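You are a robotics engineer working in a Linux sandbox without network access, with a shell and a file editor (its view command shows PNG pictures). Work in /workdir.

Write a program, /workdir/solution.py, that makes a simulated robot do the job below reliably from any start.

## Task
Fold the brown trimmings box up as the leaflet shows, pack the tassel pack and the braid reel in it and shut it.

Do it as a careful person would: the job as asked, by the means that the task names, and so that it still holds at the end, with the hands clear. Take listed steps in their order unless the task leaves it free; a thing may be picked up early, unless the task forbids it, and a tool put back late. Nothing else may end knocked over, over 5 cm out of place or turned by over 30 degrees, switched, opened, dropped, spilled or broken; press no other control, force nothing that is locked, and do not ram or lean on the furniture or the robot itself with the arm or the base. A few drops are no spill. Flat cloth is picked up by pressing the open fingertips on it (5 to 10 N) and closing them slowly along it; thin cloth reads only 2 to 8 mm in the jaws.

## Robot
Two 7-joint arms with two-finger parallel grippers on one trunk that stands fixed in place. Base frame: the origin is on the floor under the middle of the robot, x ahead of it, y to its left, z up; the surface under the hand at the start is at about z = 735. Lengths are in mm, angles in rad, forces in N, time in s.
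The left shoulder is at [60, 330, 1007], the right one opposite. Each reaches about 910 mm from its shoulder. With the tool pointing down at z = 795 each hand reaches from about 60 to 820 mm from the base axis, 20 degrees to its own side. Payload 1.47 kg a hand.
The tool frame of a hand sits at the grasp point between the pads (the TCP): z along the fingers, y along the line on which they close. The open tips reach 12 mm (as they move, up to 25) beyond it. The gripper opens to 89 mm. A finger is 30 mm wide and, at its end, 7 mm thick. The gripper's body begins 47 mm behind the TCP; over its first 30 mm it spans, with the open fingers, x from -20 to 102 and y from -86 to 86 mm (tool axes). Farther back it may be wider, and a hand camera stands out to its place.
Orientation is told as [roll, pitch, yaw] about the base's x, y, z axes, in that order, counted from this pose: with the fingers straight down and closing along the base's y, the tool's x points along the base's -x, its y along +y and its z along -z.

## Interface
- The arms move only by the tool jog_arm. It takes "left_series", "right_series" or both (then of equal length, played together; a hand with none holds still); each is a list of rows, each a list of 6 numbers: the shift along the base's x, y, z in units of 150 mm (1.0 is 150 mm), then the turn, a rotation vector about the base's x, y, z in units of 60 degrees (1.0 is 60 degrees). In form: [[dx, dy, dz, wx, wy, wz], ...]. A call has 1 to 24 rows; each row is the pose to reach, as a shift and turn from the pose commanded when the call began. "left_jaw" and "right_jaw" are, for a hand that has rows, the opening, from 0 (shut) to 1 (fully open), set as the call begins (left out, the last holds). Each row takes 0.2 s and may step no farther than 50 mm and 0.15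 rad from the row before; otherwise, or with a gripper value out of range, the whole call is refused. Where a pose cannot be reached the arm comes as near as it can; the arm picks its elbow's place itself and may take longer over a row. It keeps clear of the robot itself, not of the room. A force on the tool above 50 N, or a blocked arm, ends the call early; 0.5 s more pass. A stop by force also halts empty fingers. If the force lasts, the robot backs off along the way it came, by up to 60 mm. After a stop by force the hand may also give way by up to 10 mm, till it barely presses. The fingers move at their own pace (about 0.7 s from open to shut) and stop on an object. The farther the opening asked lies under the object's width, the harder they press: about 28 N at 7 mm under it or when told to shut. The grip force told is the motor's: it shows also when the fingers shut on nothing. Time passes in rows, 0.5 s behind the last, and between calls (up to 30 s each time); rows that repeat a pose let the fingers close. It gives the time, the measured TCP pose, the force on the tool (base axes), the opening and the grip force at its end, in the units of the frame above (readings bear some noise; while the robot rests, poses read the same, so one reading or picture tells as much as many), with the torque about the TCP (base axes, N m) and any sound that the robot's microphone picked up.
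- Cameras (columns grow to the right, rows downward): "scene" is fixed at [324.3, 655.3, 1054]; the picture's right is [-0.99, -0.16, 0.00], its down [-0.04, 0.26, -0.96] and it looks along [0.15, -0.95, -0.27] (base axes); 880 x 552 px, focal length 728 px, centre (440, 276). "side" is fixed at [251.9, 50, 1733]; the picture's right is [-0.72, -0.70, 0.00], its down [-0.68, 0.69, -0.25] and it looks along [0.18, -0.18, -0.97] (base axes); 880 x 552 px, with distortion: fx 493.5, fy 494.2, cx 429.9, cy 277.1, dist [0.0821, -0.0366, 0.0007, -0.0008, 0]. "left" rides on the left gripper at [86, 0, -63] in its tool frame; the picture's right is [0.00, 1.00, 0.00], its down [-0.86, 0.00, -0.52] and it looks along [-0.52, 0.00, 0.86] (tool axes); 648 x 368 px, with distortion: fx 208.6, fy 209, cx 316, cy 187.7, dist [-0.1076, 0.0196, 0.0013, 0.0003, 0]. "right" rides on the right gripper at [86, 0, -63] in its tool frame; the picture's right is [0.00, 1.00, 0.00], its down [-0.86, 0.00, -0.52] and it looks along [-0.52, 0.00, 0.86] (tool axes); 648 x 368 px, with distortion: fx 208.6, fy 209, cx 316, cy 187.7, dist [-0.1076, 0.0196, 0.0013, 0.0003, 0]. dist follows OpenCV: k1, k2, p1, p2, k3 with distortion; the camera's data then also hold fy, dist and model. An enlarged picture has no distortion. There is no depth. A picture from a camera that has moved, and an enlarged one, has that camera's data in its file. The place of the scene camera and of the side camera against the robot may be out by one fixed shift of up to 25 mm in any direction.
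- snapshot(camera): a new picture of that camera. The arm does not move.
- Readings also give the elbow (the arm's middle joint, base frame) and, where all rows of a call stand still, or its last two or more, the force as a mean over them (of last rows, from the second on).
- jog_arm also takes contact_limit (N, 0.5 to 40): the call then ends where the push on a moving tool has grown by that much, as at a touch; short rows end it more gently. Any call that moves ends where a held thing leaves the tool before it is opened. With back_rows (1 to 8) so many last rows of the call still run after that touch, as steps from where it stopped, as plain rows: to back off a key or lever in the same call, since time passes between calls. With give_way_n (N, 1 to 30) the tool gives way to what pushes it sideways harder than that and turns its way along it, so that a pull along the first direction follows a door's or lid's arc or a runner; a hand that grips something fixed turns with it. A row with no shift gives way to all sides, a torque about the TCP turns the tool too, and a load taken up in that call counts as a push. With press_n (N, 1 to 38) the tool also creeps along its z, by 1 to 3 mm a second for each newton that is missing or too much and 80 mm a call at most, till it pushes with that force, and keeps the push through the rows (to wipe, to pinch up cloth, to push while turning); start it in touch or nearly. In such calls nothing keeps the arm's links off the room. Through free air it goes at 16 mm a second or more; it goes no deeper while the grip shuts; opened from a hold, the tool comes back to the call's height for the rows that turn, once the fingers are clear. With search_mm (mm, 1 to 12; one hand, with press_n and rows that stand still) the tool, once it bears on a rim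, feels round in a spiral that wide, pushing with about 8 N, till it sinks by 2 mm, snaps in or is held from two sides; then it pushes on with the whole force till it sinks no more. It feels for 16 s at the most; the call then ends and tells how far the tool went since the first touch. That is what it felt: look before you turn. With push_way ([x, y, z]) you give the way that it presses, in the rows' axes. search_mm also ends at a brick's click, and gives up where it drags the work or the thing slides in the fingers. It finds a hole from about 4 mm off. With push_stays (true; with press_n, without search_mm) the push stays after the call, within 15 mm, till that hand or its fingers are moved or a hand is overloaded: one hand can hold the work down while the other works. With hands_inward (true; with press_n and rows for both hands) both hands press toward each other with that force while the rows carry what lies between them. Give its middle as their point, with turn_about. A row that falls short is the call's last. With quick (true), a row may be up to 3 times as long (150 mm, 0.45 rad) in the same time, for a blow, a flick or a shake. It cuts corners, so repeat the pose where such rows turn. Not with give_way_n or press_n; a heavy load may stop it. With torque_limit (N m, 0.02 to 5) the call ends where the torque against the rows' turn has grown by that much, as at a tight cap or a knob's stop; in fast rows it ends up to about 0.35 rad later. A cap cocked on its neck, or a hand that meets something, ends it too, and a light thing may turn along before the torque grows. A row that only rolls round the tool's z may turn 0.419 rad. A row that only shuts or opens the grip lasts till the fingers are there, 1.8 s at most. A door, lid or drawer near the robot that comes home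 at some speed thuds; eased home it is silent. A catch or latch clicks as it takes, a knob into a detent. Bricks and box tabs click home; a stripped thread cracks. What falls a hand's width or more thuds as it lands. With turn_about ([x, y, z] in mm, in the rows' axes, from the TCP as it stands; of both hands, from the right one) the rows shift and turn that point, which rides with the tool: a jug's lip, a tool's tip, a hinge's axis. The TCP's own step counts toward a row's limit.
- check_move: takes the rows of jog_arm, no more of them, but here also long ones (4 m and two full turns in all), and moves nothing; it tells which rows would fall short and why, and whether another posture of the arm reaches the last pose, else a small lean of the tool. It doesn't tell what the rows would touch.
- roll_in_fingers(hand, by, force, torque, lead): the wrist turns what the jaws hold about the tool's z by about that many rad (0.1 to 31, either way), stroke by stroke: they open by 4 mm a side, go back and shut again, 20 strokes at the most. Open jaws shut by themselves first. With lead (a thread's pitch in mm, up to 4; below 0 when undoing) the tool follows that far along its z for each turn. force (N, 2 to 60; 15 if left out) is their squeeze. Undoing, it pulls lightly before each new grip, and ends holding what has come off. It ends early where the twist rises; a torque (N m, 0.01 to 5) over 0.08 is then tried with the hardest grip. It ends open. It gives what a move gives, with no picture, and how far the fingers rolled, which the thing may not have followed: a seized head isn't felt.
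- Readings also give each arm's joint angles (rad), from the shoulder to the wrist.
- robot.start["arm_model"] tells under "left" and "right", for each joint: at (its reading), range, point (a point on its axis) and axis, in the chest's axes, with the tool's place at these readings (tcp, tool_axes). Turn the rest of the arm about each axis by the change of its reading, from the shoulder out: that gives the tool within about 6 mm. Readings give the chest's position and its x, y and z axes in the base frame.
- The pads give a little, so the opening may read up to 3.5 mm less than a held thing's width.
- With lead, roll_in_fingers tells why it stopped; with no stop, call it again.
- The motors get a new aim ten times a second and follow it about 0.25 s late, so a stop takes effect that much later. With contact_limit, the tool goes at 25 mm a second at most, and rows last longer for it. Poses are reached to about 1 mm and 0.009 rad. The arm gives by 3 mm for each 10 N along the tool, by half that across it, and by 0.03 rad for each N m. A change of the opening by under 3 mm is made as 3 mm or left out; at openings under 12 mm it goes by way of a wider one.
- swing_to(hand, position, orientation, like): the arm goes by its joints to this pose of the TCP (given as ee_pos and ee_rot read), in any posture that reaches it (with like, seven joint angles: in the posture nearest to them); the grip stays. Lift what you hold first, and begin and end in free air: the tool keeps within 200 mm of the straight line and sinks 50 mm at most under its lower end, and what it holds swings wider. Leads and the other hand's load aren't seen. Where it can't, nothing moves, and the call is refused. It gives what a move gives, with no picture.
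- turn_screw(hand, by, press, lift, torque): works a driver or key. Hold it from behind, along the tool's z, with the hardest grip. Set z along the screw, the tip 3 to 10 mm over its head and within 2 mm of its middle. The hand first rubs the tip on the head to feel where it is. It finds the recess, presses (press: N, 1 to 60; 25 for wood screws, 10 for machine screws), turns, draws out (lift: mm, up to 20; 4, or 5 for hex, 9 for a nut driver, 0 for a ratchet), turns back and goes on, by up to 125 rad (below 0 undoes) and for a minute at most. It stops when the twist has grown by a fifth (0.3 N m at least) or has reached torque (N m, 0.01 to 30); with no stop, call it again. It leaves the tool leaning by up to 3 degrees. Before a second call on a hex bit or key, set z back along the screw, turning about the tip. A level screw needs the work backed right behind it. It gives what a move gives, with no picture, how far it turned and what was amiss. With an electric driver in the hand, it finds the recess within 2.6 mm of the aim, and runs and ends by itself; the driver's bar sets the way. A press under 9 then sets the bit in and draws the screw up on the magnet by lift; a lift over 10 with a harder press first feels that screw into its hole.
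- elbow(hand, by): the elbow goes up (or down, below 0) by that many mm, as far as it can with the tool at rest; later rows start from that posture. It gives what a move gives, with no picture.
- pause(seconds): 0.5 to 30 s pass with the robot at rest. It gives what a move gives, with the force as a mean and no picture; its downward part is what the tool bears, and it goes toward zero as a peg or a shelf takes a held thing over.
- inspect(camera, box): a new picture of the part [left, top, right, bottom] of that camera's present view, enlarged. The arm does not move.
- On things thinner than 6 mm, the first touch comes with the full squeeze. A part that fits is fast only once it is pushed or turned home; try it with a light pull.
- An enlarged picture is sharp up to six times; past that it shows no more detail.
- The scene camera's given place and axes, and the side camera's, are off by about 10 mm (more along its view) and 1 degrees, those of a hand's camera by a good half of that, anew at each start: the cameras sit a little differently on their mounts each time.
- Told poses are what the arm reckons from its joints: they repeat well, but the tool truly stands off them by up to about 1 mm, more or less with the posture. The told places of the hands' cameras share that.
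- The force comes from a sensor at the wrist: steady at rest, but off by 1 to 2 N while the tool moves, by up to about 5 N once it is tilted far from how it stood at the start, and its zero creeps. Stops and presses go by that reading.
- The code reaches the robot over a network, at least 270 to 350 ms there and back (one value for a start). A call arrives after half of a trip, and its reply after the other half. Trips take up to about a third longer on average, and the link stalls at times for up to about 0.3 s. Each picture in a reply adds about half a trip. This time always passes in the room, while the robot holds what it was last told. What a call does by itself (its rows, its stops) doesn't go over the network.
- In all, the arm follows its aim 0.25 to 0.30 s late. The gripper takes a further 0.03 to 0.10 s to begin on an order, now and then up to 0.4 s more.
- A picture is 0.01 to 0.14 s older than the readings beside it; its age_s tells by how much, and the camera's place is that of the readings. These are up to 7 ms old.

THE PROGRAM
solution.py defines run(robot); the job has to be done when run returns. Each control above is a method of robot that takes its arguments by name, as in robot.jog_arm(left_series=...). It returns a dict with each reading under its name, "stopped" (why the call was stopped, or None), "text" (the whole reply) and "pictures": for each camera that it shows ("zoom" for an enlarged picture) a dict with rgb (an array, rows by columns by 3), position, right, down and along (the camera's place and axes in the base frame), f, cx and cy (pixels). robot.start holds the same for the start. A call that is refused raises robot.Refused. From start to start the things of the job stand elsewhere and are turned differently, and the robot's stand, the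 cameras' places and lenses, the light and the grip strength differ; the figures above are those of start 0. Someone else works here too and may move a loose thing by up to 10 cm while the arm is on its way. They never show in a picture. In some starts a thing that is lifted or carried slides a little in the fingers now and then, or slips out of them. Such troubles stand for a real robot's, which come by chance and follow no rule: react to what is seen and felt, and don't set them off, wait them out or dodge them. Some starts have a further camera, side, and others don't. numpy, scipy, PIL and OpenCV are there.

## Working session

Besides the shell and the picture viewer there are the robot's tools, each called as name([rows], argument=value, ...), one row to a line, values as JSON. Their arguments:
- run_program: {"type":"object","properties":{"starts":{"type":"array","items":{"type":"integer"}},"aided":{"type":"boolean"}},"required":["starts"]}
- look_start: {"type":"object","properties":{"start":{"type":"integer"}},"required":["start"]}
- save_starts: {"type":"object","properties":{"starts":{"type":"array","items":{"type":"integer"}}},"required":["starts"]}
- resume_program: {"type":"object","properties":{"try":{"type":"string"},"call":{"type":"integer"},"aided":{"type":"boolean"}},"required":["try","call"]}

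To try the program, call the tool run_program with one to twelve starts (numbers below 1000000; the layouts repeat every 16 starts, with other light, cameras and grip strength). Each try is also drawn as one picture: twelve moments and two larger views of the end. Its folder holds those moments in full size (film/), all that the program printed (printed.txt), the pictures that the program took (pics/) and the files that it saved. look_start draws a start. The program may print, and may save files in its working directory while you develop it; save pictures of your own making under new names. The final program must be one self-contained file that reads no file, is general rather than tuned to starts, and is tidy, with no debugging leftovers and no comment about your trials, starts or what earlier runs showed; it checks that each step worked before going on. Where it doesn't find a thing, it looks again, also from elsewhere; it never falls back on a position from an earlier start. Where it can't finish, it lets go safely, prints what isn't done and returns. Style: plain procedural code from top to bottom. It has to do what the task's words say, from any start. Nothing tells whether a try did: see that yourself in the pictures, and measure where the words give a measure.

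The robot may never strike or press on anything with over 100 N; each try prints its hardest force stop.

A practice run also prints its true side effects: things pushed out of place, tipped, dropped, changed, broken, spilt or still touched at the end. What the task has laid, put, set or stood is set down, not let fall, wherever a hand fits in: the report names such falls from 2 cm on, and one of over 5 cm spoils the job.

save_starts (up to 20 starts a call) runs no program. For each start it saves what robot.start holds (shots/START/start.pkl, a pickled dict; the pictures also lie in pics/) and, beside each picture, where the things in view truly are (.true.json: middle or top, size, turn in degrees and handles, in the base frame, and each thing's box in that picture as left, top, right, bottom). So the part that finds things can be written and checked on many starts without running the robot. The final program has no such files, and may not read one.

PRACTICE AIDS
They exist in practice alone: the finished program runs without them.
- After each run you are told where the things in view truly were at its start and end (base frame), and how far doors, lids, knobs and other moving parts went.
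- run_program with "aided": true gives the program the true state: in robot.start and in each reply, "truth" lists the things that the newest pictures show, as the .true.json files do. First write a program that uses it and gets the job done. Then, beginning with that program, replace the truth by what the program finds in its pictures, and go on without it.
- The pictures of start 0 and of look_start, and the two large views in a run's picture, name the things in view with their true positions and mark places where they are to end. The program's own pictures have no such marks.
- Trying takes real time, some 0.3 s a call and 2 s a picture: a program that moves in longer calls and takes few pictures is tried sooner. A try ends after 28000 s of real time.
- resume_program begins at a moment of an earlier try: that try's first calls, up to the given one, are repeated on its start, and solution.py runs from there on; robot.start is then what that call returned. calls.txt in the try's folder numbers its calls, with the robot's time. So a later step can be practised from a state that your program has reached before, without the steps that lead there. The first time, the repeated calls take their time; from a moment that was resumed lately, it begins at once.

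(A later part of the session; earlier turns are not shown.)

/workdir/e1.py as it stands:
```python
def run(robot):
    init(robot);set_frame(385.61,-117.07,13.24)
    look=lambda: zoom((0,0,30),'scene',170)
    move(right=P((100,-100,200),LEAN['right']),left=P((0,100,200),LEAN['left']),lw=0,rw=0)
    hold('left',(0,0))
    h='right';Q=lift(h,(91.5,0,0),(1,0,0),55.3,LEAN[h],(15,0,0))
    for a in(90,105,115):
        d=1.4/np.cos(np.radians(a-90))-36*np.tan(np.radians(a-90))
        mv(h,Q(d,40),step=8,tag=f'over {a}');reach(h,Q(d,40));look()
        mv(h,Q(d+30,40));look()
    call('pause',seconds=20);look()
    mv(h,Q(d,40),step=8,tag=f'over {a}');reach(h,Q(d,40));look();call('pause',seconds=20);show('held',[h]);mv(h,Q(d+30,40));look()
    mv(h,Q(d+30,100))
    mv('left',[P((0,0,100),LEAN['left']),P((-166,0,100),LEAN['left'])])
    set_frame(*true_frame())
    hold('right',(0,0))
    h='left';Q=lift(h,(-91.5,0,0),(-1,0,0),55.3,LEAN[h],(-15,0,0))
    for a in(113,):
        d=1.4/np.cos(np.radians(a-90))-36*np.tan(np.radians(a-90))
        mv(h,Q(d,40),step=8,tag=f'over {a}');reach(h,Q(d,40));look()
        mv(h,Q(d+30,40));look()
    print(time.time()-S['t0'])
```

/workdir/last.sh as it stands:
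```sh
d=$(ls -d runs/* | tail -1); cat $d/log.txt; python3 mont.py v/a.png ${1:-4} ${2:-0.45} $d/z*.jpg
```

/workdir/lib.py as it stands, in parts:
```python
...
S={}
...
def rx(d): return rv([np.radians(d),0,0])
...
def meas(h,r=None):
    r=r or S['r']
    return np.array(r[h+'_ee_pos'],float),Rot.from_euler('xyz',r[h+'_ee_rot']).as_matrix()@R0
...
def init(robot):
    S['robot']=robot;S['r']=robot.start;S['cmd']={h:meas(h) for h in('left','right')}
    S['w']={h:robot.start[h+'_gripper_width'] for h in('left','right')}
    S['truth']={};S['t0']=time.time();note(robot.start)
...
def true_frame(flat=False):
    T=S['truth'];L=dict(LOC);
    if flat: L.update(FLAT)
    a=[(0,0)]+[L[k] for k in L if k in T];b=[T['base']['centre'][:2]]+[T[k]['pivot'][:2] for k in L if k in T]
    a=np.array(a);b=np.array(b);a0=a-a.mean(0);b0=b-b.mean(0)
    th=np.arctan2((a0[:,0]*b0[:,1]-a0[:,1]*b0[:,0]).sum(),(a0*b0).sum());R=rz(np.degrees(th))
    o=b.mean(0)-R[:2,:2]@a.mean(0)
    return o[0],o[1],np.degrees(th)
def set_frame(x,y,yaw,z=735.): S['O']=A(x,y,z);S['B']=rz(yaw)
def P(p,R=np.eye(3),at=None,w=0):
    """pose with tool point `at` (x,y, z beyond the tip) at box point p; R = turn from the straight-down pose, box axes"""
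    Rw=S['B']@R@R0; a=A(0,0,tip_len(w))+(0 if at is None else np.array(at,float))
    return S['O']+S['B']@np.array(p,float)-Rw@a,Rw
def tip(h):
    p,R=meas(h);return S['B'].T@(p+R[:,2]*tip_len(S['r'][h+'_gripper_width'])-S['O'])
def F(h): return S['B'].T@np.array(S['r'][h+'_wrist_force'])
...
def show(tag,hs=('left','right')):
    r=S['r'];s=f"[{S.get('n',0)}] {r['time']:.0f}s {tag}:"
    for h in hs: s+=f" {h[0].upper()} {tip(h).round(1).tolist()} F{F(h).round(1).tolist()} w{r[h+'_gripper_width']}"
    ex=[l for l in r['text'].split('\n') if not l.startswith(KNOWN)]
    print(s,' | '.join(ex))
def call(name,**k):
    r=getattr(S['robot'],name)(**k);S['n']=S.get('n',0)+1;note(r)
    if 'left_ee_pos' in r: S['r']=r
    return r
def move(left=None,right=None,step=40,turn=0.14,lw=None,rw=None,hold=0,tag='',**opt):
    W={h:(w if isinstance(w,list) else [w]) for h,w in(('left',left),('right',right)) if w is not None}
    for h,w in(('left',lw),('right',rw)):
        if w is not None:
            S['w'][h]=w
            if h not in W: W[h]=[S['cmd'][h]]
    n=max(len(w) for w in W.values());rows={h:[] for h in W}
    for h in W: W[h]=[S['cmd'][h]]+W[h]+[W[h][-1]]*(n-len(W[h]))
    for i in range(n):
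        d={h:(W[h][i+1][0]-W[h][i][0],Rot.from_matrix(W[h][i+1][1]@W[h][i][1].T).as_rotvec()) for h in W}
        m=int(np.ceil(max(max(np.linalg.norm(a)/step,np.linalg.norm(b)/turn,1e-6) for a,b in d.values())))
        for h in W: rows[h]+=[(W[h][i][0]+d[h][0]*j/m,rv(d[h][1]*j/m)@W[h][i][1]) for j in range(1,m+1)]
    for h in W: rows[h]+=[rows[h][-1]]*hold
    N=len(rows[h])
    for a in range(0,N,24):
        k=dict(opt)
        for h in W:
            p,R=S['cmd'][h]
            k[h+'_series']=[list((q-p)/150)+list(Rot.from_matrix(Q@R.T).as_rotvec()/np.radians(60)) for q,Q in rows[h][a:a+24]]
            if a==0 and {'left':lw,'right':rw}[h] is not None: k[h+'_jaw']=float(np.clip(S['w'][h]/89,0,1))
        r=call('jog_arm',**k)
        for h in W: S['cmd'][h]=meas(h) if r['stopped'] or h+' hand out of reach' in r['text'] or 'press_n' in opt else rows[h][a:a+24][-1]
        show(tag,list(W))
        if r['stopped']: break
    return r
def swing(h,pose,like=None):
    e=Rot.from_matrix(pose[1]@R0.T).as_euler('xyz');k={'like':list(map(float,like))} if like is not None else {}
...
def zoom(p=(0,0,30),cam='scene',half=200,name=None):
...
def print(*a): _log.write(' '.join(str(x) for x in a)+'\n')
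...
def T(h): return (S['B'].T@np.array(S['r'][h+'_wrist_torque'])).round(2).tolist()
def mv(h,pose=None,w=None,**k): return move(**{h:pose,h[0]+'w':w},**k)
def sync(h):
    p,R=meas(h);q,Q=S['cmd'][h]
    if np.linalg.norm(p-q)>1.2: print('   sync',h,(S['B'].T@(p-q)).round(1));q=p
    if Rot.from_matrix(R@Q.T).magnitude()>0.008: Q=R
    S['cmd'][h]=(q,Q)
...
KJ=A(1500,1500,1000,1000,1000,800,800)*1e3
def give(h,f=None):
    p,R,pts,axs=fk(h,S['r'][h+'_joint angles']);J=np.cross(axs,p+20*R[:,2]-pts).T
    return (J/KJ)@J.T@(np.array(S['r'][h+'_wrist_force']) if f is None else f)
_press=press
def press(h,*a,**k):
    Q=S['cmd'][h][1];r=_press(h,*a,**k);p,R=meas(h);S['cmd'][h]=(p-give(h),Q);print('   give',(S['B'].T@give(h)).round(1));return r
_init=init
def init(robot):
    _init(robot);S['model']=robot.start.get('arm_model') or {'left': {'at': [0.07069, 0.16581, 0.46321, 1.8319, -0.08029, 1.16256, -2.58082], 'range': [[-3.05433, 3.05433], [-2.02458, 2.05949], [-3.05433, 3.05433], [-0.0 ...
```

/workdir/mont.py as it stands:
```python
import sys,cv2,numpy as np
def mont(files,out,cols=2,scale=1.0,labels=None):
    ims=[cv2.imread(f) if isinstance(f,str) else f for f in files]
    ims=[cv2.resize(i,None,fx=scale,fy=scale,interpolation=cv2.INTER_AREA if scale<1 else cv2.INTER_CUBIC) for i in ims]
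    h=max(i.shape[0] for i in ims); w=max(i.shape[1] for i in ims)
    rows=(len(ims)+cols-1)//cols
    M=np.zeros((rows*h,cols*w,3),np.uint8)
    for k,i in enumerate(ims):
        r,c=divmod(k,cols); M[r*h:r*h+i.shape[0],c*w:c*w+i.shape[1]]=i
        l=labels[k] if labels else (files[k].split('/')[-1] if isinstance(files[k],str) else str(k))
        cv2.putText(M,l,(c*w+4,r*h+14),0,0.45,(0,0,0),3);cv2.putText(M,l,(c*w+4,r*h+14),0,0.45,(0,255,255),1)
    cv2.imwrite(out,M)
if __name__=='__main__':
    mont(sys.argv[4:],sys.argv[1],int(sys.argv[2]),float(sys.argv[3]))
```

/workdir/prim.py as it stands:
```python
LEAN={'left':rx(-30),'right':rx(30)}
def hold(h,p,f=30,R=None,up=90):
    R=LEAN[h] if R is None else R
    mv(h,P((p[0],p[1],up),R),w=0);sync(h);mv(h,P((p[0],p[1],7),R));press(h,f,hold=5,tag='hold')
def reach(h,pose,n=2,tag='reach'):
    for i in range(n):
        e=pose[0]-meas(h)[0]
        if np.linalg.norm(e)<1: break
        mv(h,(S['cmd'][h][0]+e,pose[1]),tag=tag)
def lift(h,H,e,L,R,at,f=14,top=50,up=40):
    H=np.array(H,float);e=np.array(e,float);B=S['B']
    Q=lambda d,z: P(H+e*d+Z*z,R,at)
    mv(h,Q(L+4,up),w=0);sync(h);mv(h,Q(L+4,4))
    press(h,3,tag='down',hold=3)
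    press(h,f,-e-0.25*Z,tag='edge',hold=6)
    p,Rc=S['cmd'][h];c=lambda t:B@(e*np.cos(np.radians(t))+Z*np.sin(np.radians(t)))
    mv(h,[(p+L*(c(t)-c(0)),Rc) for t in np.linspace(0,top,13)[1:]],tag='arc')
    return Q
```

run_program(starts=[4], aided=true)

```text
start 4: the program ran to its end; ended at 100 s after 43 calls; force stops 2, the hardest at 50 N; side effects: tr box is still touched; picture: runs/010_start4/film.png
truly, at the start (base frame, mm): brown trimmings box middle [386.0, -117.0, 736.0], turned -167.0 degrees; tassel pack middle [429.0, 203.0, 752.0], turned -153.0 degrees; brown trimmings box inside top [386.0, -119.0, 738.0], turned -167.0 degrees; braid reel middle [394.0, 291.0, 752.0], turned -169.0 degrees; brown trimmings box back wall middle [410.0, -218.0, 736.0], turned to -0.0 degrees (shut 90.0, open 0.0); brown trimmings box left back ear middle [525.0, -190.0, 736.0], turned to 0.0 degrees (shut 90.0, open 0.0); trimmings board middle [412.0, 245.0, 739.0], turned -159.0 degrees; brown trimmings box left side middle [502.0, -90.0, 736.0], turned to -0.0 degrees (shut 90.0, open 0.0); brown trimmings box lid middle [432.0, -315.0, 736.0], turned to 0.0 degrees (shut 90.0, open 0.0); brown trimmings box right back ear middle [294.0, -244.0, 736.0], turned to 0.0 degrees (shut 90.0, open 0.0); brown trimmings box left lid wing middle [538.0, -293.0, 736.0], turned to 0.0 degrees (shut 90.0, open 0.0); brown trimmings box right side middle [270.0, -144.0, 736.0], turned to -0.0 degrees (shut 90.0, open 0.0); brown trimmings box right lid wing middle [328.0, -343.0, 736.0], turned to 0.0 degrees (shut 90.0, open 0.0); brown trimmings box front wall middle [362.0, -15.0, 736.0], turned to -0.0 degrees (shut 90.0, open 0.0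); brown trimmings box left front ear middle [478.0, 10.0, 736.0], turned to -0.0 degrees (shut 90.0, open 0.0); brown trimmings box wall top middle [355.0, 15.0, 736.0], turned to -0.0 degrees (shut 90.0, open 0.0)
truly, at the end (base frame, mm): brown trimmings box middle [394.0, -117.0, 736.0], turned -167.0 degrees; tassel pack middle [429.0, 203.0, 752.0], turned -153.0 degrees; brown trimmings box inside top [395.0, -119.0, 738.0], turned -167.0 degrees; braid reel middle [394.0, 291.0, 752.0], turned -169.0 degrees; brown trimmings box right side middle [278.0, -143.0, 737.0], turned to 1.2 degrees (shut 90.0, open 0.0); brown trimmings box back wall middle [417.0, -219.0, 736.0], turned to 0.0 degrees (shut 90.0, open 0.0); brown trimmings box right front ear middle [256.0, -43.0, 737.0], turned to 0.0 degrees (shut 90.0, open 0.0); brown trimmings box front wall middle [372.0, -16.0, 737.0], turned to 0.1 degrees (shut 90.0, open 0.0); brown trimmings box left side middle [511.0, -91.0, 737.0], turned to 0.2 degrees (shut 90.0, open 0.0); brown trimmings box right back ear middle [301.0, -243.0, 737.0], turned to 0.1 degrees (shut 90.0, open 0.0); brown trimmings box wall top middle [365.0, 15.0, 737.0], turned to -0.0 degrees (shut 90.0, open 0.0); brown trimmings box left back ear middle [533.0, -192.0, 737.0], turned to 0.2 degrees (shut 90.0, open 0.0); brown trimmings box left front ear middle [488.0, 9.0, 737.0], turned to 0.0 degrees (shut 90.0, open 0.0); brown trimmings box inner wall middle [358.0, 44.0, 737.0], turned to -0.0 degrees (shut 90.0, open 0.0); brown trimmings box lid middle [439.0, -316.0, 736.0], turned to -0.0 degrees (shut 90.0, open 0.0); brown trimmings box right lid wing middle [334.0, -343.0, 737.0], turned to 0.0 degrees (shut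 90.0, open 0.0)
truly, parts that move: brown trimmings box back wall turns from 90 (shut) to 0 (open) degrees: -0 at the start, -0 to 0.1 on the way, 0 at the end; brown trimmings box left back ear turns from 90 (shut) to 0 (open) degrees: 0 at the start, 0 to 0.2 on the way, 0.2 at the end; brown trimmings box left side turns from 90 (shut) to 0 (open) degrees: -0 at the start, -0 to 0.2 on the way, 0.2 at the end; brown trimmings box lid turns from 90 (shut) to 0 (open) degrees: 0 at the start, -0.1 to 0 on the way, -0 at the end; brown trimmings box right back ear turns from 90 (shut) to 0 (open) degrees: 0 at the start, 0 to 0.1 on the way, 0.1 at the end; brown trimmings box left lid wing turns from 90 (shut) to 0 (open) degrees: 0 at the start, 0 to 0 on the way, 0 at the end; brown trimmings box right side turns from 90 (shut) to 0 (open) degrees: -0 at the start, -0 to 1.2 on the way, 1.2 at the end; brown trimmings box right lid wing turns from 90 (shut) to 0 (open) degrees: 0 at the start, 0 to 0 on the way, 0 at the end
```

```bash
cd /workdir; sh last.sh 4 0.4 | grep -v 's : [LR].*F\[-\?0.*w0.0 $'
```

```text
[4] 8s hold: L [0.7, -1.6, 3.7] F[-4.1, 11.9, 30.5] w0.0 
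   give [ 2.  -4.1  6. ]
[7] 12s down: R [164.6, 0.7, 2.2] F[-0.9, -0.9, 1.4] w0.0 
   give [ 0.1 -0.1  0.1]
[8] 14s edge: R [161.4, -1.9, 2.7] F[-0.9, -0.6, 1.4] w0.0 stopped in row 4 (left hand): the force on the tool passed its limit at 50 N (the readings are from after the stop); the commanded pose is now the measured one
   give [ 0.1 -0.   0.2]
[9] 17s arc: R [142.0, -1.7, 45.0] F[-1.0, -1.1, 1.0] w0.0 
[10] 19s over 90: R [108.7, 0.0, 39.9] F[-0.8, -1.2, 1.0] w0.0 
       base=[386.0, -120.0, 736.0] -167.0 tilt 0
       base=[386.0, -120.0, 736.0] -167.0 tilt 0
[14] 23s over 105: R [98.8, 0.5, 40.1] F[-0.9, -0.7, 1.1] w0.0 
       base=[386.0, -120.0, 736.0] -167.0 tilt 0
[16] 24s : R [128.7, 0.3, 39.5] F[-1.2, -0.4, 1.1] w0.0 
       base=[386.0, -120.0, 736.0] -167.0 tilt 0
[18] 27s over 115: R [91.8, 0.3, 40.1] F[-0.8, -0.9, 1.0] w0.0 
       base=[386.0, -120.0, 736.0] -167.0 tilt 0
       base=[386.0, -120.0, 736.0] -167.0 tilt 0
       base=[386.0, -120.0, 736.0] -167.0 tilt 0
[24] 52s over 115: R [91.7, 0.5, 40.2] F[-0.9, -1.1, 1.2] w0.0 
       base=[386.0, -120.0, 736.0] -167.0 tilt 0
[26] 73s held: R [91.8, 0.7, 40.1] F[-0.8, -1.1, 1.3] w0.0 
[27] 74s : R [121.7, 0.7, 39.5] F[-1.2, -0.9, 0.9] w0.0 
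       base=[386.0, -120.0, 736.0] -167.0 tilt 0
[32] 83s : R [-0.1, -0.4, 6.2] F[-1.0, -0.8, 1.3] w0.0 
[33] 85s hold: R [-0.0, 0.5, 3.6] F[-8.8, -7.0, 29.1] w0.0 
   give [1.2 1.4 2.1]
   sync left [ 1.8 -5.5  5.9]
[36] 89s down: L [-165.9, 0.1, -2.0] F[-0.1, 0.4, -0.6] w0.0 
   give [-0.1  0.3 -0.3]
[37] 91s edge: L [-159.7, -0.0, -4.6] F[-12.3, 1.8, 3.5] w0.0 
   give [-6.7 -0.1 -0.1]
[38] 93s arc: L [-156.2, 0.4, 4.5] F[-0.6, 0.0, -0.2] w0.0 stopped in row 5 (right hand): the force on the tool passed its limit at 50 N (the readings are from after the stop); the commanded pose is now the measured one
[39] 97s over 113: L [-93.8, 0.3, 39.7] F[-0.1, 0.2, -0.6] w0.0 
[40] 98s reach: L [-92.7, 0.2, 39.8] F[-0.0, 0.4, -0.6] w0.0 
      right side=1.2 base=[394.0, -117.0, 736.0] -167.0 tilt 0
      right side=1.2 base=[394.0, -117.0, 736.0] -167.0 tilt 0
170.4915256500244
```

View /workdir/v/a.png

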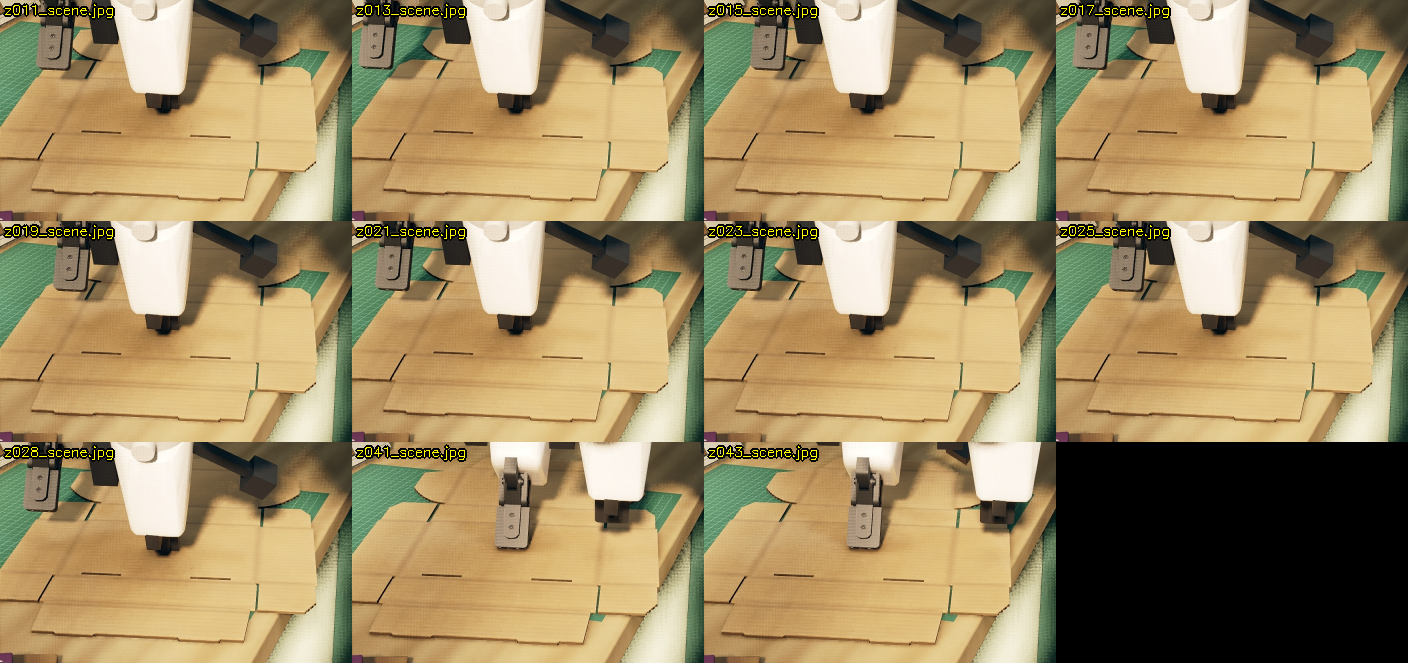

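```bash
cd /workdir; python3 - <<'E'
s=open('lib.py').read()
s=s.replace("    return (J/KJ)@J.T@(np.array(S['r'][h+'_wrist_force']) if f is None else f)","    f=np.array(S['r'][h+'_wrist_force']) if f is None else f\n    return (J/KJ)@J.T@f+0.15*(f+R[:,2]*(f@R[:,2]))")
s=s.replace("    ex=[l for l","    for h in('left','right'):\n        if h not in hs and np.linalg.norm(F(h))>3: s+=f\"  ({h[0].upper()} {tip(h).round(0).tolist()} F{F(h).round(0).tolist()})\"\n    s=s.replace(', ',',').replace('.0,',',').replace('.0]',']').replace(' w0.0','')\n    ex=[l[:90] for l")
s=s.replace("        if r['stopped']: break","        if r['stopped']:\n            if 'passed its limit' in r['text'] or 'blocked' in r['text']: raise SystemError('stop')\n            break")
s=s.replace(";print('   give',(S['B'].T@give(h)).round(1))","")
open('lib.py','w').write(s)
s=open('prim.py').read()
s=s.replace("tag='hold')","tag='hold',push_stays=True)").replace("f=14","f=12")
s=s.replace("    p,Rc=S","    H=H+e*((B.T@(meas(h)[0]-Q(L,0)[0]))@e)\n    p,Rc=S")
open('prim.py','w').write(s)
E
cat lib.py prim.py e1.py > solution.py
```

```text
(no output)
```

run_program(starts=[4], aided=true)

```text
start 4: the program crashed; ended at 21 s after 11 calls; force stops 1, the hardest at 53 N; side effects: tr box is still touched; tr box left side is still touched; picture: runs/011_start4/film.png
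truly, at the start (base frame, mm): brown trimmings box middle [386.0, -117.0, 736.0], turned -167.0 degrees; tassel pack middle [429.0, 203.0, 752.0], turned -153.0 degrees; brown trimmings box inside top [386.0, -119.0, 738.0], turned -167.0 degrees; braid reel middle [394.0, 291.0, 752.0], turned -169.0 degrees; brown trimmings box back wall middle [410.0, -218.0, 736.0], turned to -0.0 degrees (shut 90.0, open 0.0); brown trimmings box left back ear middle [525.0, -190.0, 736.0], turned to 0.0 degrees (shut 90.0, open 0.0); trimmings board middle [412.0, 245.0, 739.0], turned -159.0 degrees; brown trimmings box left side middle [502.0, -90.0, 736.0], turned to -0.0 degrees (shut 90.0, open 0.0); brown trimmings box lid middle [432.0, -315.0, 736.0], turned to 0.0 degrees (shut 90.0, open 0.0); brown trimmings box right back ear middle [294.0, -244.0, 736.0], turned to 0.0 degrees (shut 90.0, open 0.0); brown trimmings box left lid wing middle [538.0, -293.0, 736.0], turned to 0.0 degrees (shut 90.0, open 0.0); brown trimmings box right side middle [270.0, -144.0, 736.0], turned to -0.0 degrees (shut 90.0, open 0.0); brown trimmings box right lid wing middle [328.0, -343.0, 736.0], turned to 0.0 degrees (shut 90.0, open 0.0); brown trimmings box front wall middle [362.0, -15.0, 736.0], turned to -0.0 degrees (shut 90.0, open 0.0); brown trimmings box left front ear middle [478.0, 10.0, 736.0], turned to -0.0 degrees (shut 90.0, open 0.0); brown trimmings box wall top middle [355.0, 15.0, 736.0], turned to -0.0 degrees (shut 90.0, open 0.0)
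truly, at the end (base frame, mm): brown trimmings box middle [386.0, -120.0, 736.0], turned -167.0 degrees; tassel pack middle [429.0, 203.0, 752.0], turned -153.0 degrees; brown trimmings box inside top [386.0, -122.0, 738.0], turned -167.0 degrees; braid reel middle [394.0, 291.0, 752.0], turned -169.0 degrees; brown trimmings box left side middle [481.0, -99.0, 763.0], turned to 77.3 degrees (shut 90.0, open 0.0); brown trimmings box front wall middle [363.0, -18.0, 737.0], turned to 0.0 degrees (shut 90.0, open 0.0); brown trimmings box left back ear middle [504.0, -199.0, 763.0], turned to 0.0 degrees (shut 90.0, open 0.0); brown trimmings box back wall middle [409.0, -222.0, 737.0], turned to 0.1 degrees (shut 90.0, open 0.0); brown trimmings box right side middle [270.0, -146.0, 737.0], turned to 0.1 degrees (shut 90.0, open 0.0); brown trimmings box wall top middle [356.0, 12.0, 737.0], turned to -0.0 degrees (shut 90.0, open 0.0); brown trimmings box left front ear middle [458.0, 2.0, 763.0], turned to -0.0 degrees (shut 90.0, open 0.0); brown trimmings box right front ear middle [247.0, -46.0, 737.0], turned to 0.0 degrees (shut 90.0, open 0.0); brown trimmings box inner wall middle [349.0, 41.0, 737.0], turned to -0.0 degrees (shut 90.0, open 0.0); brown trimmings box right back ear middle [293.0, -246.0, 737.0], turned to 0.1 degrees (shut 90.0, open 0.0); brown trimmings box left lid wing middle [537.0, -298.0, 737.0], turned to 0.0 degrees (shut 90.0, open 0.0); brown trimmings box lid middle [431.0, -318.0, 737.0], turned to -0.1 degrees (shut 90.0, open 0.0)
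truly, parts that move: brown trimmings box back wall turns from 90 (shut) to 0 (open) degrees: -0 at the start, -0 to 0.1 on the way, 0.1 at the end; brown trimmings box left back ear turns from 90 (shut) to 0 (open) degrees: 0 at the start, 0 to 0 on the way, 0 at the end; brown trimmings box left side turns from 90 (shut) to 0 (open) degrees: -0 at the start, -0 to 80 on the way, 77.3 at the end; brown trimmings box lid turns from 90 (shut) to 0 (open) degrees: 0 at the start, -0.1 to 0 on the way, -0.1 at the end; brown trimmings box right back ear turns from 90 (shut) to 0 (open) degrees: 0 at the start, 0 to 0.1 on the way, 0.1 at the end; brown trimmings box left lid wing turns from 90 (shut) to 0 (open) degrees: 0 at the start, 0 to 0 on the way, 0 at the end; brown trimmings box right side turns from 90 (shut) to 0 (open) degrees: -0 at the start, -0 to 0.1 on the way, 0.1 at the end; brown trimmings box right lid wing turns from 90 (shut) to 0 (open) degrees: 0 at the start, 0 to 0 on the way, 0 at the end
Traceback (most recent call last):
  File "solution.py", line 157, in run
    mv(h,Q(d,40),step=8,tag=f'over {a}');reach(h,Q(d,40));look()
                                         ~~~~~^^^^^^^^^^^
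  File "solution.py", line 138, in reach
    mv(h,(S['cmd'][h][0]+e,pose[1]),tag=tag)
    ~~^^^^^^^^^^^^^^^^^^^^^^^^^^^^^^^^^^^^^^
  File "solution.py", line 103, in mv
    def mv(h,pose=None,w=None,**k): return move(**{h:pose,h[0]+'w':w},**k)
                                           ~~~~^^^^^^^^^^^^^^^^^^^^^^^^^^^
  File "solution.py", line 75, in move
    if 'passed its limit' in r['text'] or 'blocked' in r['text']: raise SystemError('stop')
                                                                  ^^^^^^^^^^^^^^^^^^^^^^^^^
SystemError: stop
```

```bash
cd /workdir; sh last.sh 4 0.4
```

```text
[1] 2s : L [0.3,100.9,199.3] F[-0.1,0.5,-0.7] R [100.3,-99.8,200.1] F[-0.4,-0.6,1.3] 
[2] 4s : L [1,0.2,90] F[0.2,0.7,-0.3] 
[3] 5s : L [0.3,-0.8,8.3] F[-0,0.3,-0.3] 
[4] 8s hold: L [0.7,-1.6,3.7] F[-4.1,11.9,30.5] 
[5] 9s : R [165.7,0.3,39.8] F[-0.5,-0.9,1.1]  (L [1,-2,4] F[-4,11,30]) 
[6] 10s : R [165.2,-0,4.1] F[-0.5,-1,1.5]  (L [1,-2,4] F[-4,10,30]) 
[7] 12s down: R [164.6,0.7,2.2] F[-0.9,-0.9,1.4]  (L [1,-2,4] F[-4,10,30]) 
[8] 14s edge: R [161.6,-1.1,2.7] F[11.5,0.9,2.4]  (L [0,-3,4] F[-4,9,29]) 
[9] 18s arc: R [139.9,-1.5,45.9] F[7.1,-2.4,5.6]  (L [0,-3,4] F[-4,8,29]) 
[10] 19s over 90: R [115.8,-1.5,56] F[6.5,-3.8,26.3]  (L [0,-3,4] F[-4,8,29]) 
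[11] 21s reach: R [119.3,-2.4,55.9] F[1.6,-1.2,3]  (L [1,-3,5] F[-1,2,4]) stopped in row 1 (right hand): the force on the tool passed its limit at 53 N (the reading[ WARN:0@0.008] global loadsave.cpp:275 findDecoder imread_('runs/011_start4/z*.jpg'): can't open/read file: check file path/integrity
Traceback (most recent call last):
  File "/workdir/mont.py", line 14, in <module>
    mont(sys.argv[4:],sys.argv[1],int(sys.argv[2]),float(sys.argv[3]))
    ~~~~^^^^^^^^^^^^^^^^^^^^^^^^^^^^^^^^^^^^^^^^^^^^^^^^^^^^^^^^^^^^^^
  File "/workdir/mont.py", line 4, in mont
    ims=[cv2.resize(i,None,fx=scale,fy=scale,interpolation=cv2.INTER_AREA if scale<1 else cv2.INTER_CUBIC) for i in ims]
         ~~~~~~~~~~^^^^^^^^^^^^^^^^^^^^^^^^^^^^^^^^^^^^^^^^^^^^^^^^^^^^^^^^^^^^^^^^^^^^^^^^^^^^^^^^^^^^^^^
cv2.error: OpenCV(4.12.0) /io/opencv/modules/imgproc/src/resize.cpp:4208: error: (-215:Assertion failed) !ssize.empty() in function 'resize'
```

View /workdir/v/a.png

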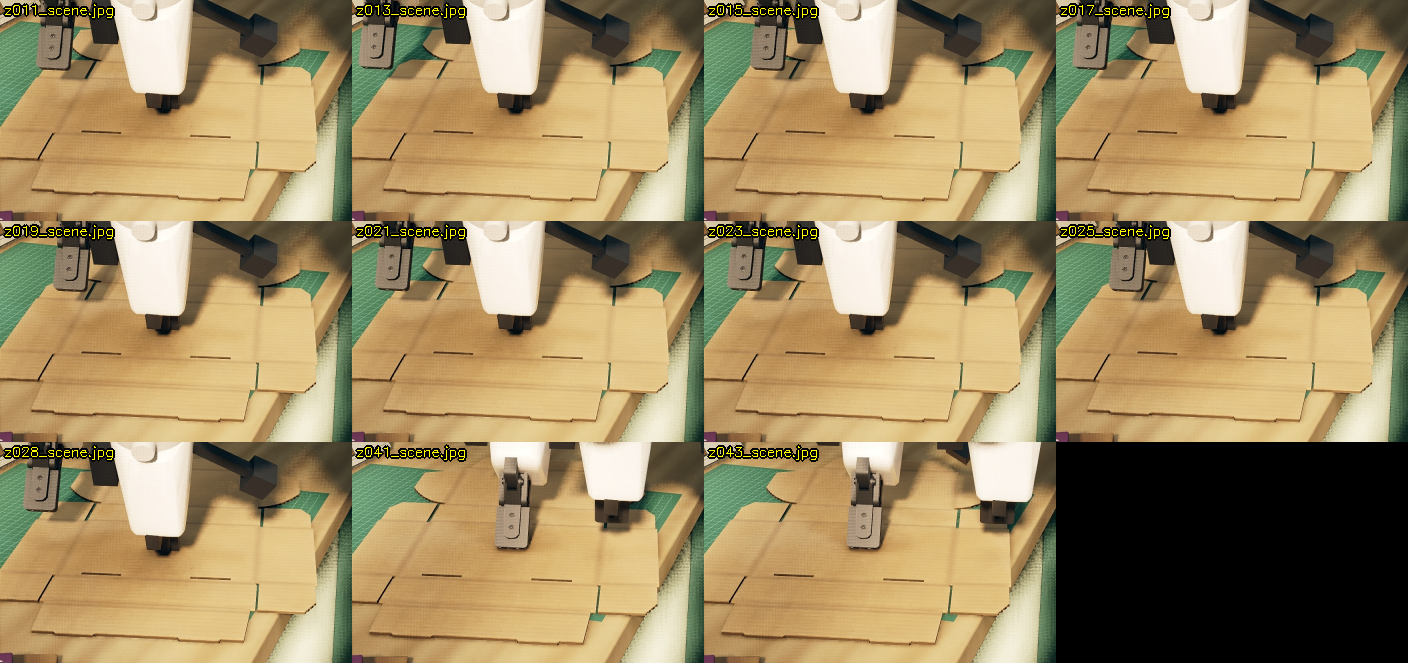

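```bash
cd /workdir; sed -i 's/cat \$d\/log.txt;/cat $d\/log.txt | grep -v "s : "; rm -f v\/a.png;/' last.sh
cat >> prim.py <<'E'
def cs(a): return np.cos(np.radians(a)),np.sin(np.radians(a))
def over(h,Q,L,a,top=55,lap=17):
    c,s=cs(top-23)
    mv(h,[Q(L+4,L*cs(top)[1]-6),Q(L+4,L*s-lap)],tag='off');sync(h)
    mv(h,[Q(L*cs(t)[0]+1.4,L*cs(t)[1]-lap+2) for t in np.linspace(top-23,90,9)],tag='up')
E
cat > e1.py <<'E'
def run(robot):
    init(robot);set_frame(385.61,-117.07,13.24)
    look=lambda: zoom((0,0,30),'scene',170)
    move(right=P((100,-100,200),LEAN['right']),left=P((0,100,200),LEAN['left']),lw=0,rw=0)
    hold('left',(0,0))
    h='right';Q=lift(h,(91.5,0,0),(1,0,0),55.3,LEAN[h],(15,0,0),top=55);over(h,Q,55.3,90)
    for a in(90,105,115):
        d=1.4/np.cos(np.radians(a-90))-36*np.tan(np.radians(a-90))
        mv(h,Q(d,40),step=8,tag=f'over {a}');reach(h,Q(d,40));look()
        mv(h,Q(d+30,40));look()
    call('pause',seconds=10);look()
    mv(h,Q(d,40),step=8,tag=f'over {a}');reach(h,Q(d,40));look();call('pause',seconds=15);show('held',[h]);mv(h,Q(d+30,40));look()
    mv(h,Q(d+30,100))
    mv('left',[P((0,0,100),LEAN['left']),P((-166,0,100),LEAN['left'])])
    set_frame(*true_frame())
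    hold('right',(0,0))
    h='left';Q=lift(h,(-91.5,0,0),(-1,0,0),55.3,LEAN[h],(-15,0,0),top=55);over(h,Q,55.3,90)
    for a in(113,):
        d=1.4/np.cos(np.radians(a-90))-36*np.tan(np.radians(a-90))
        mv(h,Q(d,40),step=8,tag=f'over {a}');reach(h,Q(d,40));look()
        mv(h,Q(d+30,40));look()
    print(time.time()-S['t0'])
E
cat > tail.py <<'E'
_run=run
def run(robot):
    try: _run(robot)
    except Exception as e:
        import traceback;print('EXC',traceback.format_exc()[-700:] if not isinstance(e,SystemError) else e)
        zoom((0,0,40),'scene',200)
E
cat > mk.sh <<'E'
cat lib.py prim.py ${1:-e1.py} tail.py > solution.py
E
sh mk.sh
```

```text
(no output)
```

run_program(starts=[4], aided=true)

```text
start 4: the program ran to its end; ended at 94 s after 47 calls; force stops 0; side effects: tr box is still touched; tr box right side is still touched; picture: runs/012_start4/film.png
truly, at the start (base frame, mm): brown trimmings box middle [386.0, -117.0, 736.0], turned -167.0 degrees; tassel pack middle [429.0, 203.0, 752.0], turned -153.0 degrees; brown trimmings box inside top [386.0, -119.0, 738.0], turned -167.0 degrees; braid reel middle [394.0, 291.0, 752.0], turned -169.0 degrees; brown trimmings box back wall middle [410.0, -218.0, 736.0], turned to -0.0 degrees (shut 90.0, open 0.0); brown trimmings box left back ear middle [525.0, -190.0, 736.0], turned to 0.0 degrees (shut 90.0, open 0.0); trimmings board middle [412.0, 245.0, 739.0], turned -159.0 degrees; brown trimmings box left side middle [502.0, -90.0, 736.0], turned to -0.0 degrees (shut 90.0, open 0.0); brown trimmings box lid middle [432.0, -315.0, 736.0], turned to 0.0 degrees (shut 90.0, open 0.0); brown trimmings box right back ear middle [294.0, -244.0, 736.0], turned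 to 0.0 degrees (shut 90.0, open 0.0); brown trimmings box left lid wing middle [538.0, -293.0, 736.0], turned to 0.0 degrees (shut 90.0, open 0.0); brown trimmings box right side middle [270.0, -144.0, 736.0], turned to -0.0 degrees (shut 90.0, open 0.0); brown trimmings box right lid wing middle [328.0, -343.0, 736.0], turned to 0.0 degrees (shut 90.0, open 0.0); brown trimmings box front wall middle [362.0, -15.0, 736.0], turned to -0.0 degrees (shut 90.0, open 0.0); brown trimmings box left front ear middle [478.0, 10.0, 736.0], turned to -0.0 degrees (shut 90.0, open 0.0); brown trimmings box wall top middle [355.0, 15.0, 736.0], turned to -0.0 degrees (shut 90.0, open 0.0)
truly, at the end (base frame, mm): brown trimmings box middle [390.0, -117.0, 736.0], turned -167.0 degrees; tassel pack middle [429.0, 203.0, 752.0], turned -153.0 degrees; brown trimmings box inside top [390.0, -119.0, 738.0], turned -167.0 degrees; braid reel middle [394.0, 291.0, 752.0], turned -169.0 degrees; brown trimmings box right side middle [293.0, -139.0, 763.0], turned to 73.0 degrees (shut 90.0, open 0.0); brown trimmings box back wall middle [413.0, -219.0, 736.0], turned to 0.1 degrees (shut 90.0, open 0.0); brown trimmings box right front ear middle [270.0, -39.0, 763.0], turned to 0.0 degrees (shut 90.0, open 0.0); brown trimmings box left side middle [489.0, -94.0, 762.0], turned to 68.0 degrees (shut 90.0, open 0.0); brown trimmings box front wall middle [366.0, -15.0, 737.0], turned to 0.1 degrees (shut 90.0, open 0.0); brown trimmings box right back ear middle [316.0, -239.0, 763.0], turned to 0.1 degrees (shut 90.0, open 0.0); brown trimmings box left back ear middle [512.0, -194.0, 762.0], turned to 0.0 degrees (shut 90.0, open 0.0); brown trimmings box wall top middle [360.0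, 15.0, 737.0], turned to -0.0 degrees (shut 90.0, open 0.0); brown trimmings box left front ear middle [466.0, 6.0, 762.0], turned to -0.0 degrees (shut 90.0, open 0.0); brown trimmings box inner wall middle [353.0, 44.0, 737.0], turned to -0.0 degrees (shut 90.0, open 0.0); brown trimmings box lid middle [435.0, -315.0, 737.0], turned to -0.1 degrees (shut 90.0, open 0.0); brown trimmings box right lid wing middle [331.0, -343.0, 737.0], turned to -0.0 degrees (shut 90.0, open 0.0)
truly, parts that move: brown trimmings box back wall turns from 90 (shut) to 0 (open) degrees: -0 at the start, -0 to 0.1 on the way, 0.1 at the end; brown trimmings box left back ear turns from 90 (shut) to 0 (open) degrees: 0 at the start, 0 to 0 on the way, 0 at the end; brown trimmings box left side turns from 90 (shut) to 0 (open) degrees: -0 at the start, -0 to 115.7 on the way, 68 at the end; brown trimmings box lid turns from 90 (shut) to 0 (open) degrees: 0 at the start, -0.1 to 0 on the way, -0.1 at the end; brown trimmings box right back ear turns from 90 (shut) to 0 (open) degrees: 0 at the start, 0 to 0.1 on the way, 0.1 at the end; brown trimmings box left lid wing turns from 90 (shut) to 0 (open) degrees: 0 at the start, 0 to 0 on the way, 0 at the end; brown trimmings box right side turns from 90 (shut) to 0 (open) degrees: -0 at the start, -0 to 110.9 on the way, 73 at the end; brown trimmings box right lid wing turns from 90 (shut) to 0 (open) degrees: 0 at the start, 0 to 0 on the way, -0 at the end
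```

```bash
cd /workdir; sh last.sh 4 0.35
```

```text
[4] 8s hold: L [0.7,-1.6,3.7] F[-4.1,11.9,30.5] 
[7] 12s down: R [164.6,0.7,2.2] F[-0.9,-0.9,1.4]  (L [1,-2,4] F[-4,10,30]) 
[8] 14s edge: R [161.6,-1.1,2.7] F[11.5,0.9,2.4]  (L [0,-3,4] F[-4,9,29]) 
[9] 18s arc: R [136.1,-1.6,48.5] F[6.6,-2.8,6.1]  (L [-0,-3,3] F[-4,8,29]) 
[10] 19s off: R [164.1,0.6,12.9] F[-0.6,-0.8,1.3]  (L [-0,-3,3] F[-4,7,28]) 
[11] 22s up: R [107.6,-0.5,40.5] F[2.8,-0.8,0.6]  (L [-0,-3,3] F[-4,7,29]) 
[12] 23s over 90: R [107.4,-0.6,40.5] F[2.6,-1,0.8]  (L [-0,-3,3] F[-4,7,29]) 
      left side=90.9 base=[386.0, -120.0, 736.0] -167.0 tilt 0
      left side=59.2 base=[386.0, -120.0, 736.0] -167.0 tilt 0
[16] 27s over 105: R [97.8,-0.2,40.1] F[3.2,-0.7,0]  (L [0,-4,3] F[-4,7,28]) 
      left side=105.3 base=[386.0, -120.0, 736.0] -167.0 tilt 0
      left side=70.6 base=[386.0, -120.0, 736.0] -167.0 tilt 0
[20] 31s over 115: R [90.9,-0.4,40.4] F[3,0,0.7]  (L [0,-4,3] F[-4,7,28]) 
      left side=114.4 base=[386.0, -120.0, 736.0] -167.0 tilt 0
      left side=77.6 base=[386.0, -120.0, 736.0] -167.0 tilt 0
      left side=78.0 base=[387.0, -120.0, 736.0] -167.0 tilt 0
[26] 46s over 115: R [90,0.4,40.5] F[2.5,-0.1,1.2]  (L [0,-4,4] F[-4,7,30]) 
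      left side=115.6 base=[387.0, -121.0, 736.0] -167.0 tilt 0
[28] 62s held: R [89.9,-0.1,40.6] F[1.9,-0.7,1.9]  (L [0,-4,4] F[-4,6,29]) 
      left side=77.7 base=[387.0, -121.0, 736.0] -167.0 tilt 0
[35] 75s hold: R [-0.5,0.6,3.4] F[-8,-6.9,29.5] 
   sync left [ 0.5  1.8 -1.8]
[38] 79s down: L [-165.5,-0.1,-2.3] F[0.1,0.6,-0.9]  (R [-0,1,4] F[-7,-6,29]) 
[39] 82s edge: L [-159.4,0.1,-4.9] F[-10.1,2.5,4.2]  (R [1,1,3] F[-4,-4,30]) 
[40] 85s arc: L [-129.1,-0,39.1] F[-4,-0,0.4]  (R [3,1,3] F[-3,-3,31]) 
[41] 86s off: L [-160.8,0.8,12.4] F[-0,0.4,-0.3]  (R [3,1,3] F[-3,-3,31]) 
   sync left [2.2 0.7 0.1]
[42] 89s up: L [-106.6,-0.4,40.2] F[-2.9,0.6,0.2]  (R [3,1,3] F[-3,-3,31]) 
[43] 90s over 113: L [-93.2,-0.1,39.2] F[-3.9,0.1,-0.2]  (R [3,2,3] F[-3,-3,31]) 
[44] 91s reach: L [-89.7,0.1,39.8] F[-3.8,0.3,-1.3]  (R [3,2,3] F[-2,-3,31]) 
      left side=68.0 right side=110.9 base=[390.0, -117.0, 736.0] -167.0 tilt 0
      left side=68.0 right side=73.0 base=[390.0, -117.0, 736.0] -167.0 tilt 0
203.50404286384583
```

```bash
cd /workdir; cat >> prim.py <<'E'
def arcpts(Q,r,a0,a1,n=None):
    n=n or int(abs(a1-a0)/8)+2
    return [Q(r*cs(t)[0]+1.4*cs(t)[1],1.4+r*cs(t)[1]-1.4*cs(t)[0]) for t in np.linspace(a0,a1,n)]
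E
cat > e1.py <<'E'
def run(robot):
    init(robot);set_frame(390,-117,13.2)
    for h in('left','right'): S['cmd'][h]=(meas(h)[0]-give(h),meas(h)[1])
    look=lambda: zoom((0,0,30),'scene',170)
    h='left';Q=lambda d,z: P((-91.5-d,20,z),LEAN[h],(-15,5,0))
    mv(h,Q(50,40));look()
    for a in(135,150,):
        mv(h,arcpts(Q,42,70,a),tag=f'over {a}');reach(h,arcpts(Q,42,70,a)[-1]);look()
        mv(h,arcpts(Q,42,a,60,5));look()
    # near front ear: the finger's side pushes it round its upright crease
    mv('right',P((0,0,30),LEAN['right']));hold('right',(0,-50),up=30)
    E=lambda t,r=45: P((-91.5+r*cs(t)[1]-1.4*cs(t)[0],73.2+r*cs(t)[0]+1.4*cs(t)[1],30),rx(-10),(-15 if t<88 else 15,-5,0))
    mv(h,[P((-140,20,80),rx(-10)),P((-125,118,80),rx(-10)),E(-15)]);sync(h)
    for a in(80,120,145):
        mv(h,[E(t) for t in np.linspace(-15 if a==80 else 30,a,14)],tag=f'ear {a}');look()
        mv(h,[E(t) for t in np.linspace(a,30,6)]);look()
    print(time.time()-S['t0'])
E
sh mk.sh
```

```text
(no output)
```

resume_program(try="runs/012_start4", call=47, aided=true)

```text
start 4: the program ran to its end; ended at 140 s after 31 calls; force stops 0; side effects: tr box is still touched; tr box right front ear is still touched; picture: runs/013_start4/film.png
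truly, at the start (base frame, mm): brown trimmings box middle [386.0, -117.0, 736.0], turned -167.0 degrees; tassel pack middle [429.0, 203.0, 752.0], turned -153.0 degrees; brown trimmings box inside top [386.0, -119.0, 738.0], turned -167.0 degrees; braid reel middle [394.0, 291.0, 752.0], turned -169.0 degrees; brown trimmings box back wall middle [410.0, -218.0, 736.0], turned to -0.0 degrees (shut 90.0, open 0.0); brown trimmings box left back ear middle [525.0, -190.0, 736.0], turned to 0.0 degrees (shut 90.0, open 0.0); trimmings board middle [412.0, 245.0, 739.0], turned -159.0 degrees; brown trimmings box left side middle [502.0, -90.0, 736.0], turned to -0.0 degrees (shut 90.0, open 0.0); brown trimmings box lid middle [432.0, -315.0, 736.0], turned to 0.0 degrees (shut 90.0, open 0.0); brown trimmings box right back ear middle [294.0, -244.0, 736.0], turned to 0.0 degrees (shut 90.0, open 0.0); brown trimmings box left lid wing middle [538.0, -293.0, 736.0], turned to 0.0 degrees (shut 90.0, open 0.0); brown trimmings box right side middle [270.0, -144.0, 736.0], turned to -0.0 degrees (shut 90.0, open 0.0); brown trimmings box right lid wing middle [328.0, -343.0, 736.0], turned to 0.0 degrees (shut 90.0, open 0.0); brown trimmings box front wall middle [362.0, -15.0, 736.0], turned to -0.0 degrees (shut 90.0, open 0.0); brown trimmings box left front ear middle [478.0, 10.0, 736.0], turned to -0.0 degrees (shut 90.0, open 0.0); brown trimmings box wall top middle [355.0, 15.0, 736.0], turned to -0.0 degrees (shut 90.0, open 0.0)
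truly, at the end (base frame, mm): brown trimmings box middle [390.0, -118.0, 736.0], turned -166.0 degrees; tassel pack middle [429.0, 203.0, 752.0], turned -153.0 degrees; brown trimmings box inside top [391.0, -120.0, 738.0], turned -166.0 degrees; braid reel middle [394.0, 291.0, 752.0], turned -169.0 degrees; brown trimmings box back wall middle [416.0, -219.0, 736.0], turned to 0.2 degrees (shut 90.0, open 0.0); brown trimmings box right front ear middle [269.0, -52.0, 770.0], turned to 46.1 degrees (shut 90.0, open 0.0); brown trimmings box wall top middle [357.0, 13.0, 737.0], turned to -0.0 degrees (shut 90.0, open 0.0); brown trimmings box front wall middle [364.0, -17.0, 737.0], turned to 0.1 degrees (shut 90.0, open 0.0); brown trimmings box inner wall middle [349.0, 42.0, 737.0], turned to -0.0 degrees (shut 90.0, open 0.0); brown trimmings box left back ear middle [514.0, -192.0, 762.0], turned to 0.0 degrees (shut 90.0, open 0.0); brown trimmings box left side middle [489.0, -93.0, 762.0], turned to 67.9 degrees (shut 90.0, open 0.0); brown trimmings box right back ear middle [305.0, -246.0, 752.0], turned to -2.7 degrees (shut 90.0, open 0.0); brown trimmings box right side middle [280.0, -146.0, 753.0], turned to 36.5 degrees (shut 90.0, open 0.0); brown trimmings box lid middle [440.0, -315.0, 737.0], turned to -0.2 degrees (shut 90.0, open 0.0); brown trimmings box left lid wing middle [546.0, -292.0, 737.0], turned to -0.0 degrees (shut 90.0, open 0.0); brown trimmings box right lid wing middle [336.0, -345.0, 737.0], turned to -0.0 degrees (shut 90.0, open 0.0)
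truly, parts that move: brown trimmings box back wall turns from 90 (shut) to 0 (open) degrees: -0 at the start, -0 to 0.2 on the way, 0.2 at the end; brown trimmings box left back ear turns from 90 (shut) to 0 (open) degrees: 0 at the start, 0 to 0 on the way, 0 at the end; brown trimmings box left side turns from 90 (shut) to 0 (open) degrees: -0 at the start, -0 to 115.7 on the way, 67.9 at the end; brown trimmings box lid turns from 90 (shut) to 0 (open) degrees: 0 at the start, -0.2 to 0 on the way, -0.2 at the end; brown trimmings box right back ear turns from 90 (shut) to 0 (open) degrees: 0 at the start, -30.5 to 0.1 on the way, -2.7 at the end; brown trimmings box left lid wing turns from 90 (shut) to 0 (open) degrees: 0 at the start, 0 to 0 on the way, -0 at the end; brown trimmings box right side turns from 90 (shut) to 0 (open) degrees: -0 at the start, -0 to 147.8 on the way, 36.5 at the end; brown trimmings box right lid wing turns from 90 (shut) to 0 (open) degrees: 0 at the start, 0 to 0 on the way, -0 at the end
```

```bash
cd /workdir; sh last.sh 4 0.4
```

```text
      left side=68.0 right side=57.8 base=[390.0, -117.0, 736.0] -167.0 tilt 0
[4] 99s over 135: L [-79.2,15.1,35.1] F[-1.9,0,1.5]  (R [-1,0,3] F[-2,-3,30]) 
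[5] 100s reach: L [-78.2,15.8,34.2] F[-2.5,-1.3,1]  (R [-1,0,3] F[-2,-3,31]) 
      left side=68.0 right side=134.3 base=[390.0, -117.0, 736.0] -167.0 tilt 0
      left side=68.0 right side=72.8 base=[390.0, -117.0, 736.0] -167.0 tilt 0
[9] 106s over 150: L [-74.4,15.1,29.9] F[-6.7,2,8.6]  (R [-1,0,3] F[-2,-3,31]) 
[10] 107s reach: L [-72.4,15.1,26.9] F[-8.3,3.3,11.2]  (R [-1,0,3] F[-2,-3,30]) 
[11] 108s reach: L [-71.4,15.1,25.8] F[-8.5,1.4,9.9]  (R [-1,0,3] F[-2,-3,30]) 
      left side=67.9 right back ear=-30.5 right front ear=-30.5 right side=147.8 base=[390.0, -117.0, 736.0] -167.0 tilt 0
      left side=67.9 right back ear=-11.8 right front ear=-11.8 right side=83.8 base=[390.0, -117.0, 736.0] -167.0 tilt 0
   sync right [-0.2 -1.2  0.3]
[18] 117s hold: R [-0.4,-50.6,3.3] F[-8.5,-5.3,28.6] 
   sync left [-0.6  0.1 -1.3]
[20] 123s ear 80: L [-63,87.2,29.7] F[0,1,-0.3]  (R [0,-50,3] F[-7,-5,30]) 
      left side=67.9 right back ear=-11.8 right front ear=88.9 right side=89.5 base=[390.0, -117.0, 736.0] -167.0 tilt 0
      left side=67.9 right back ear=-11.8 right front ear=45.5 right side=84.0 base=[390.0, -117.0, 736.0] -167.0 tilt 0
[24] 130s ear 120: L [-37.3,56.6,30.5] F[0.6,0.3,-0.2]  (R [1,-50,3] F[-6,-4,30]) 
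      left side=67.9 right back ear=-11.8 right front ear=120.2 right side=83.2 base=[390.0, -117.0, 736.0] -167.0 tilt 0
      left side=67.9 right back ear=-11.8 right front ear=63.0 right side=78.0 base=[390.0, -117.0, 736.0] -167.0 tilt 0
[28] 137s ear 145: L [-49.8,41,29.9] F[1,0.6,0.2]  (R [1,-50,3] F[-6,-4,30]) 
      left side=67.9 right back ear=-11.8 right front ear=140.1 right side=73.4 base=[390.0, -117.0, 736.0] -167.0 tilt 0
      left side=67.9 right back ear=-2.7 right front ear=46.3 right side=36.5 base=[390.0, -118.0, 736.0] -166.0 tilt 0
109.30684876441956
```

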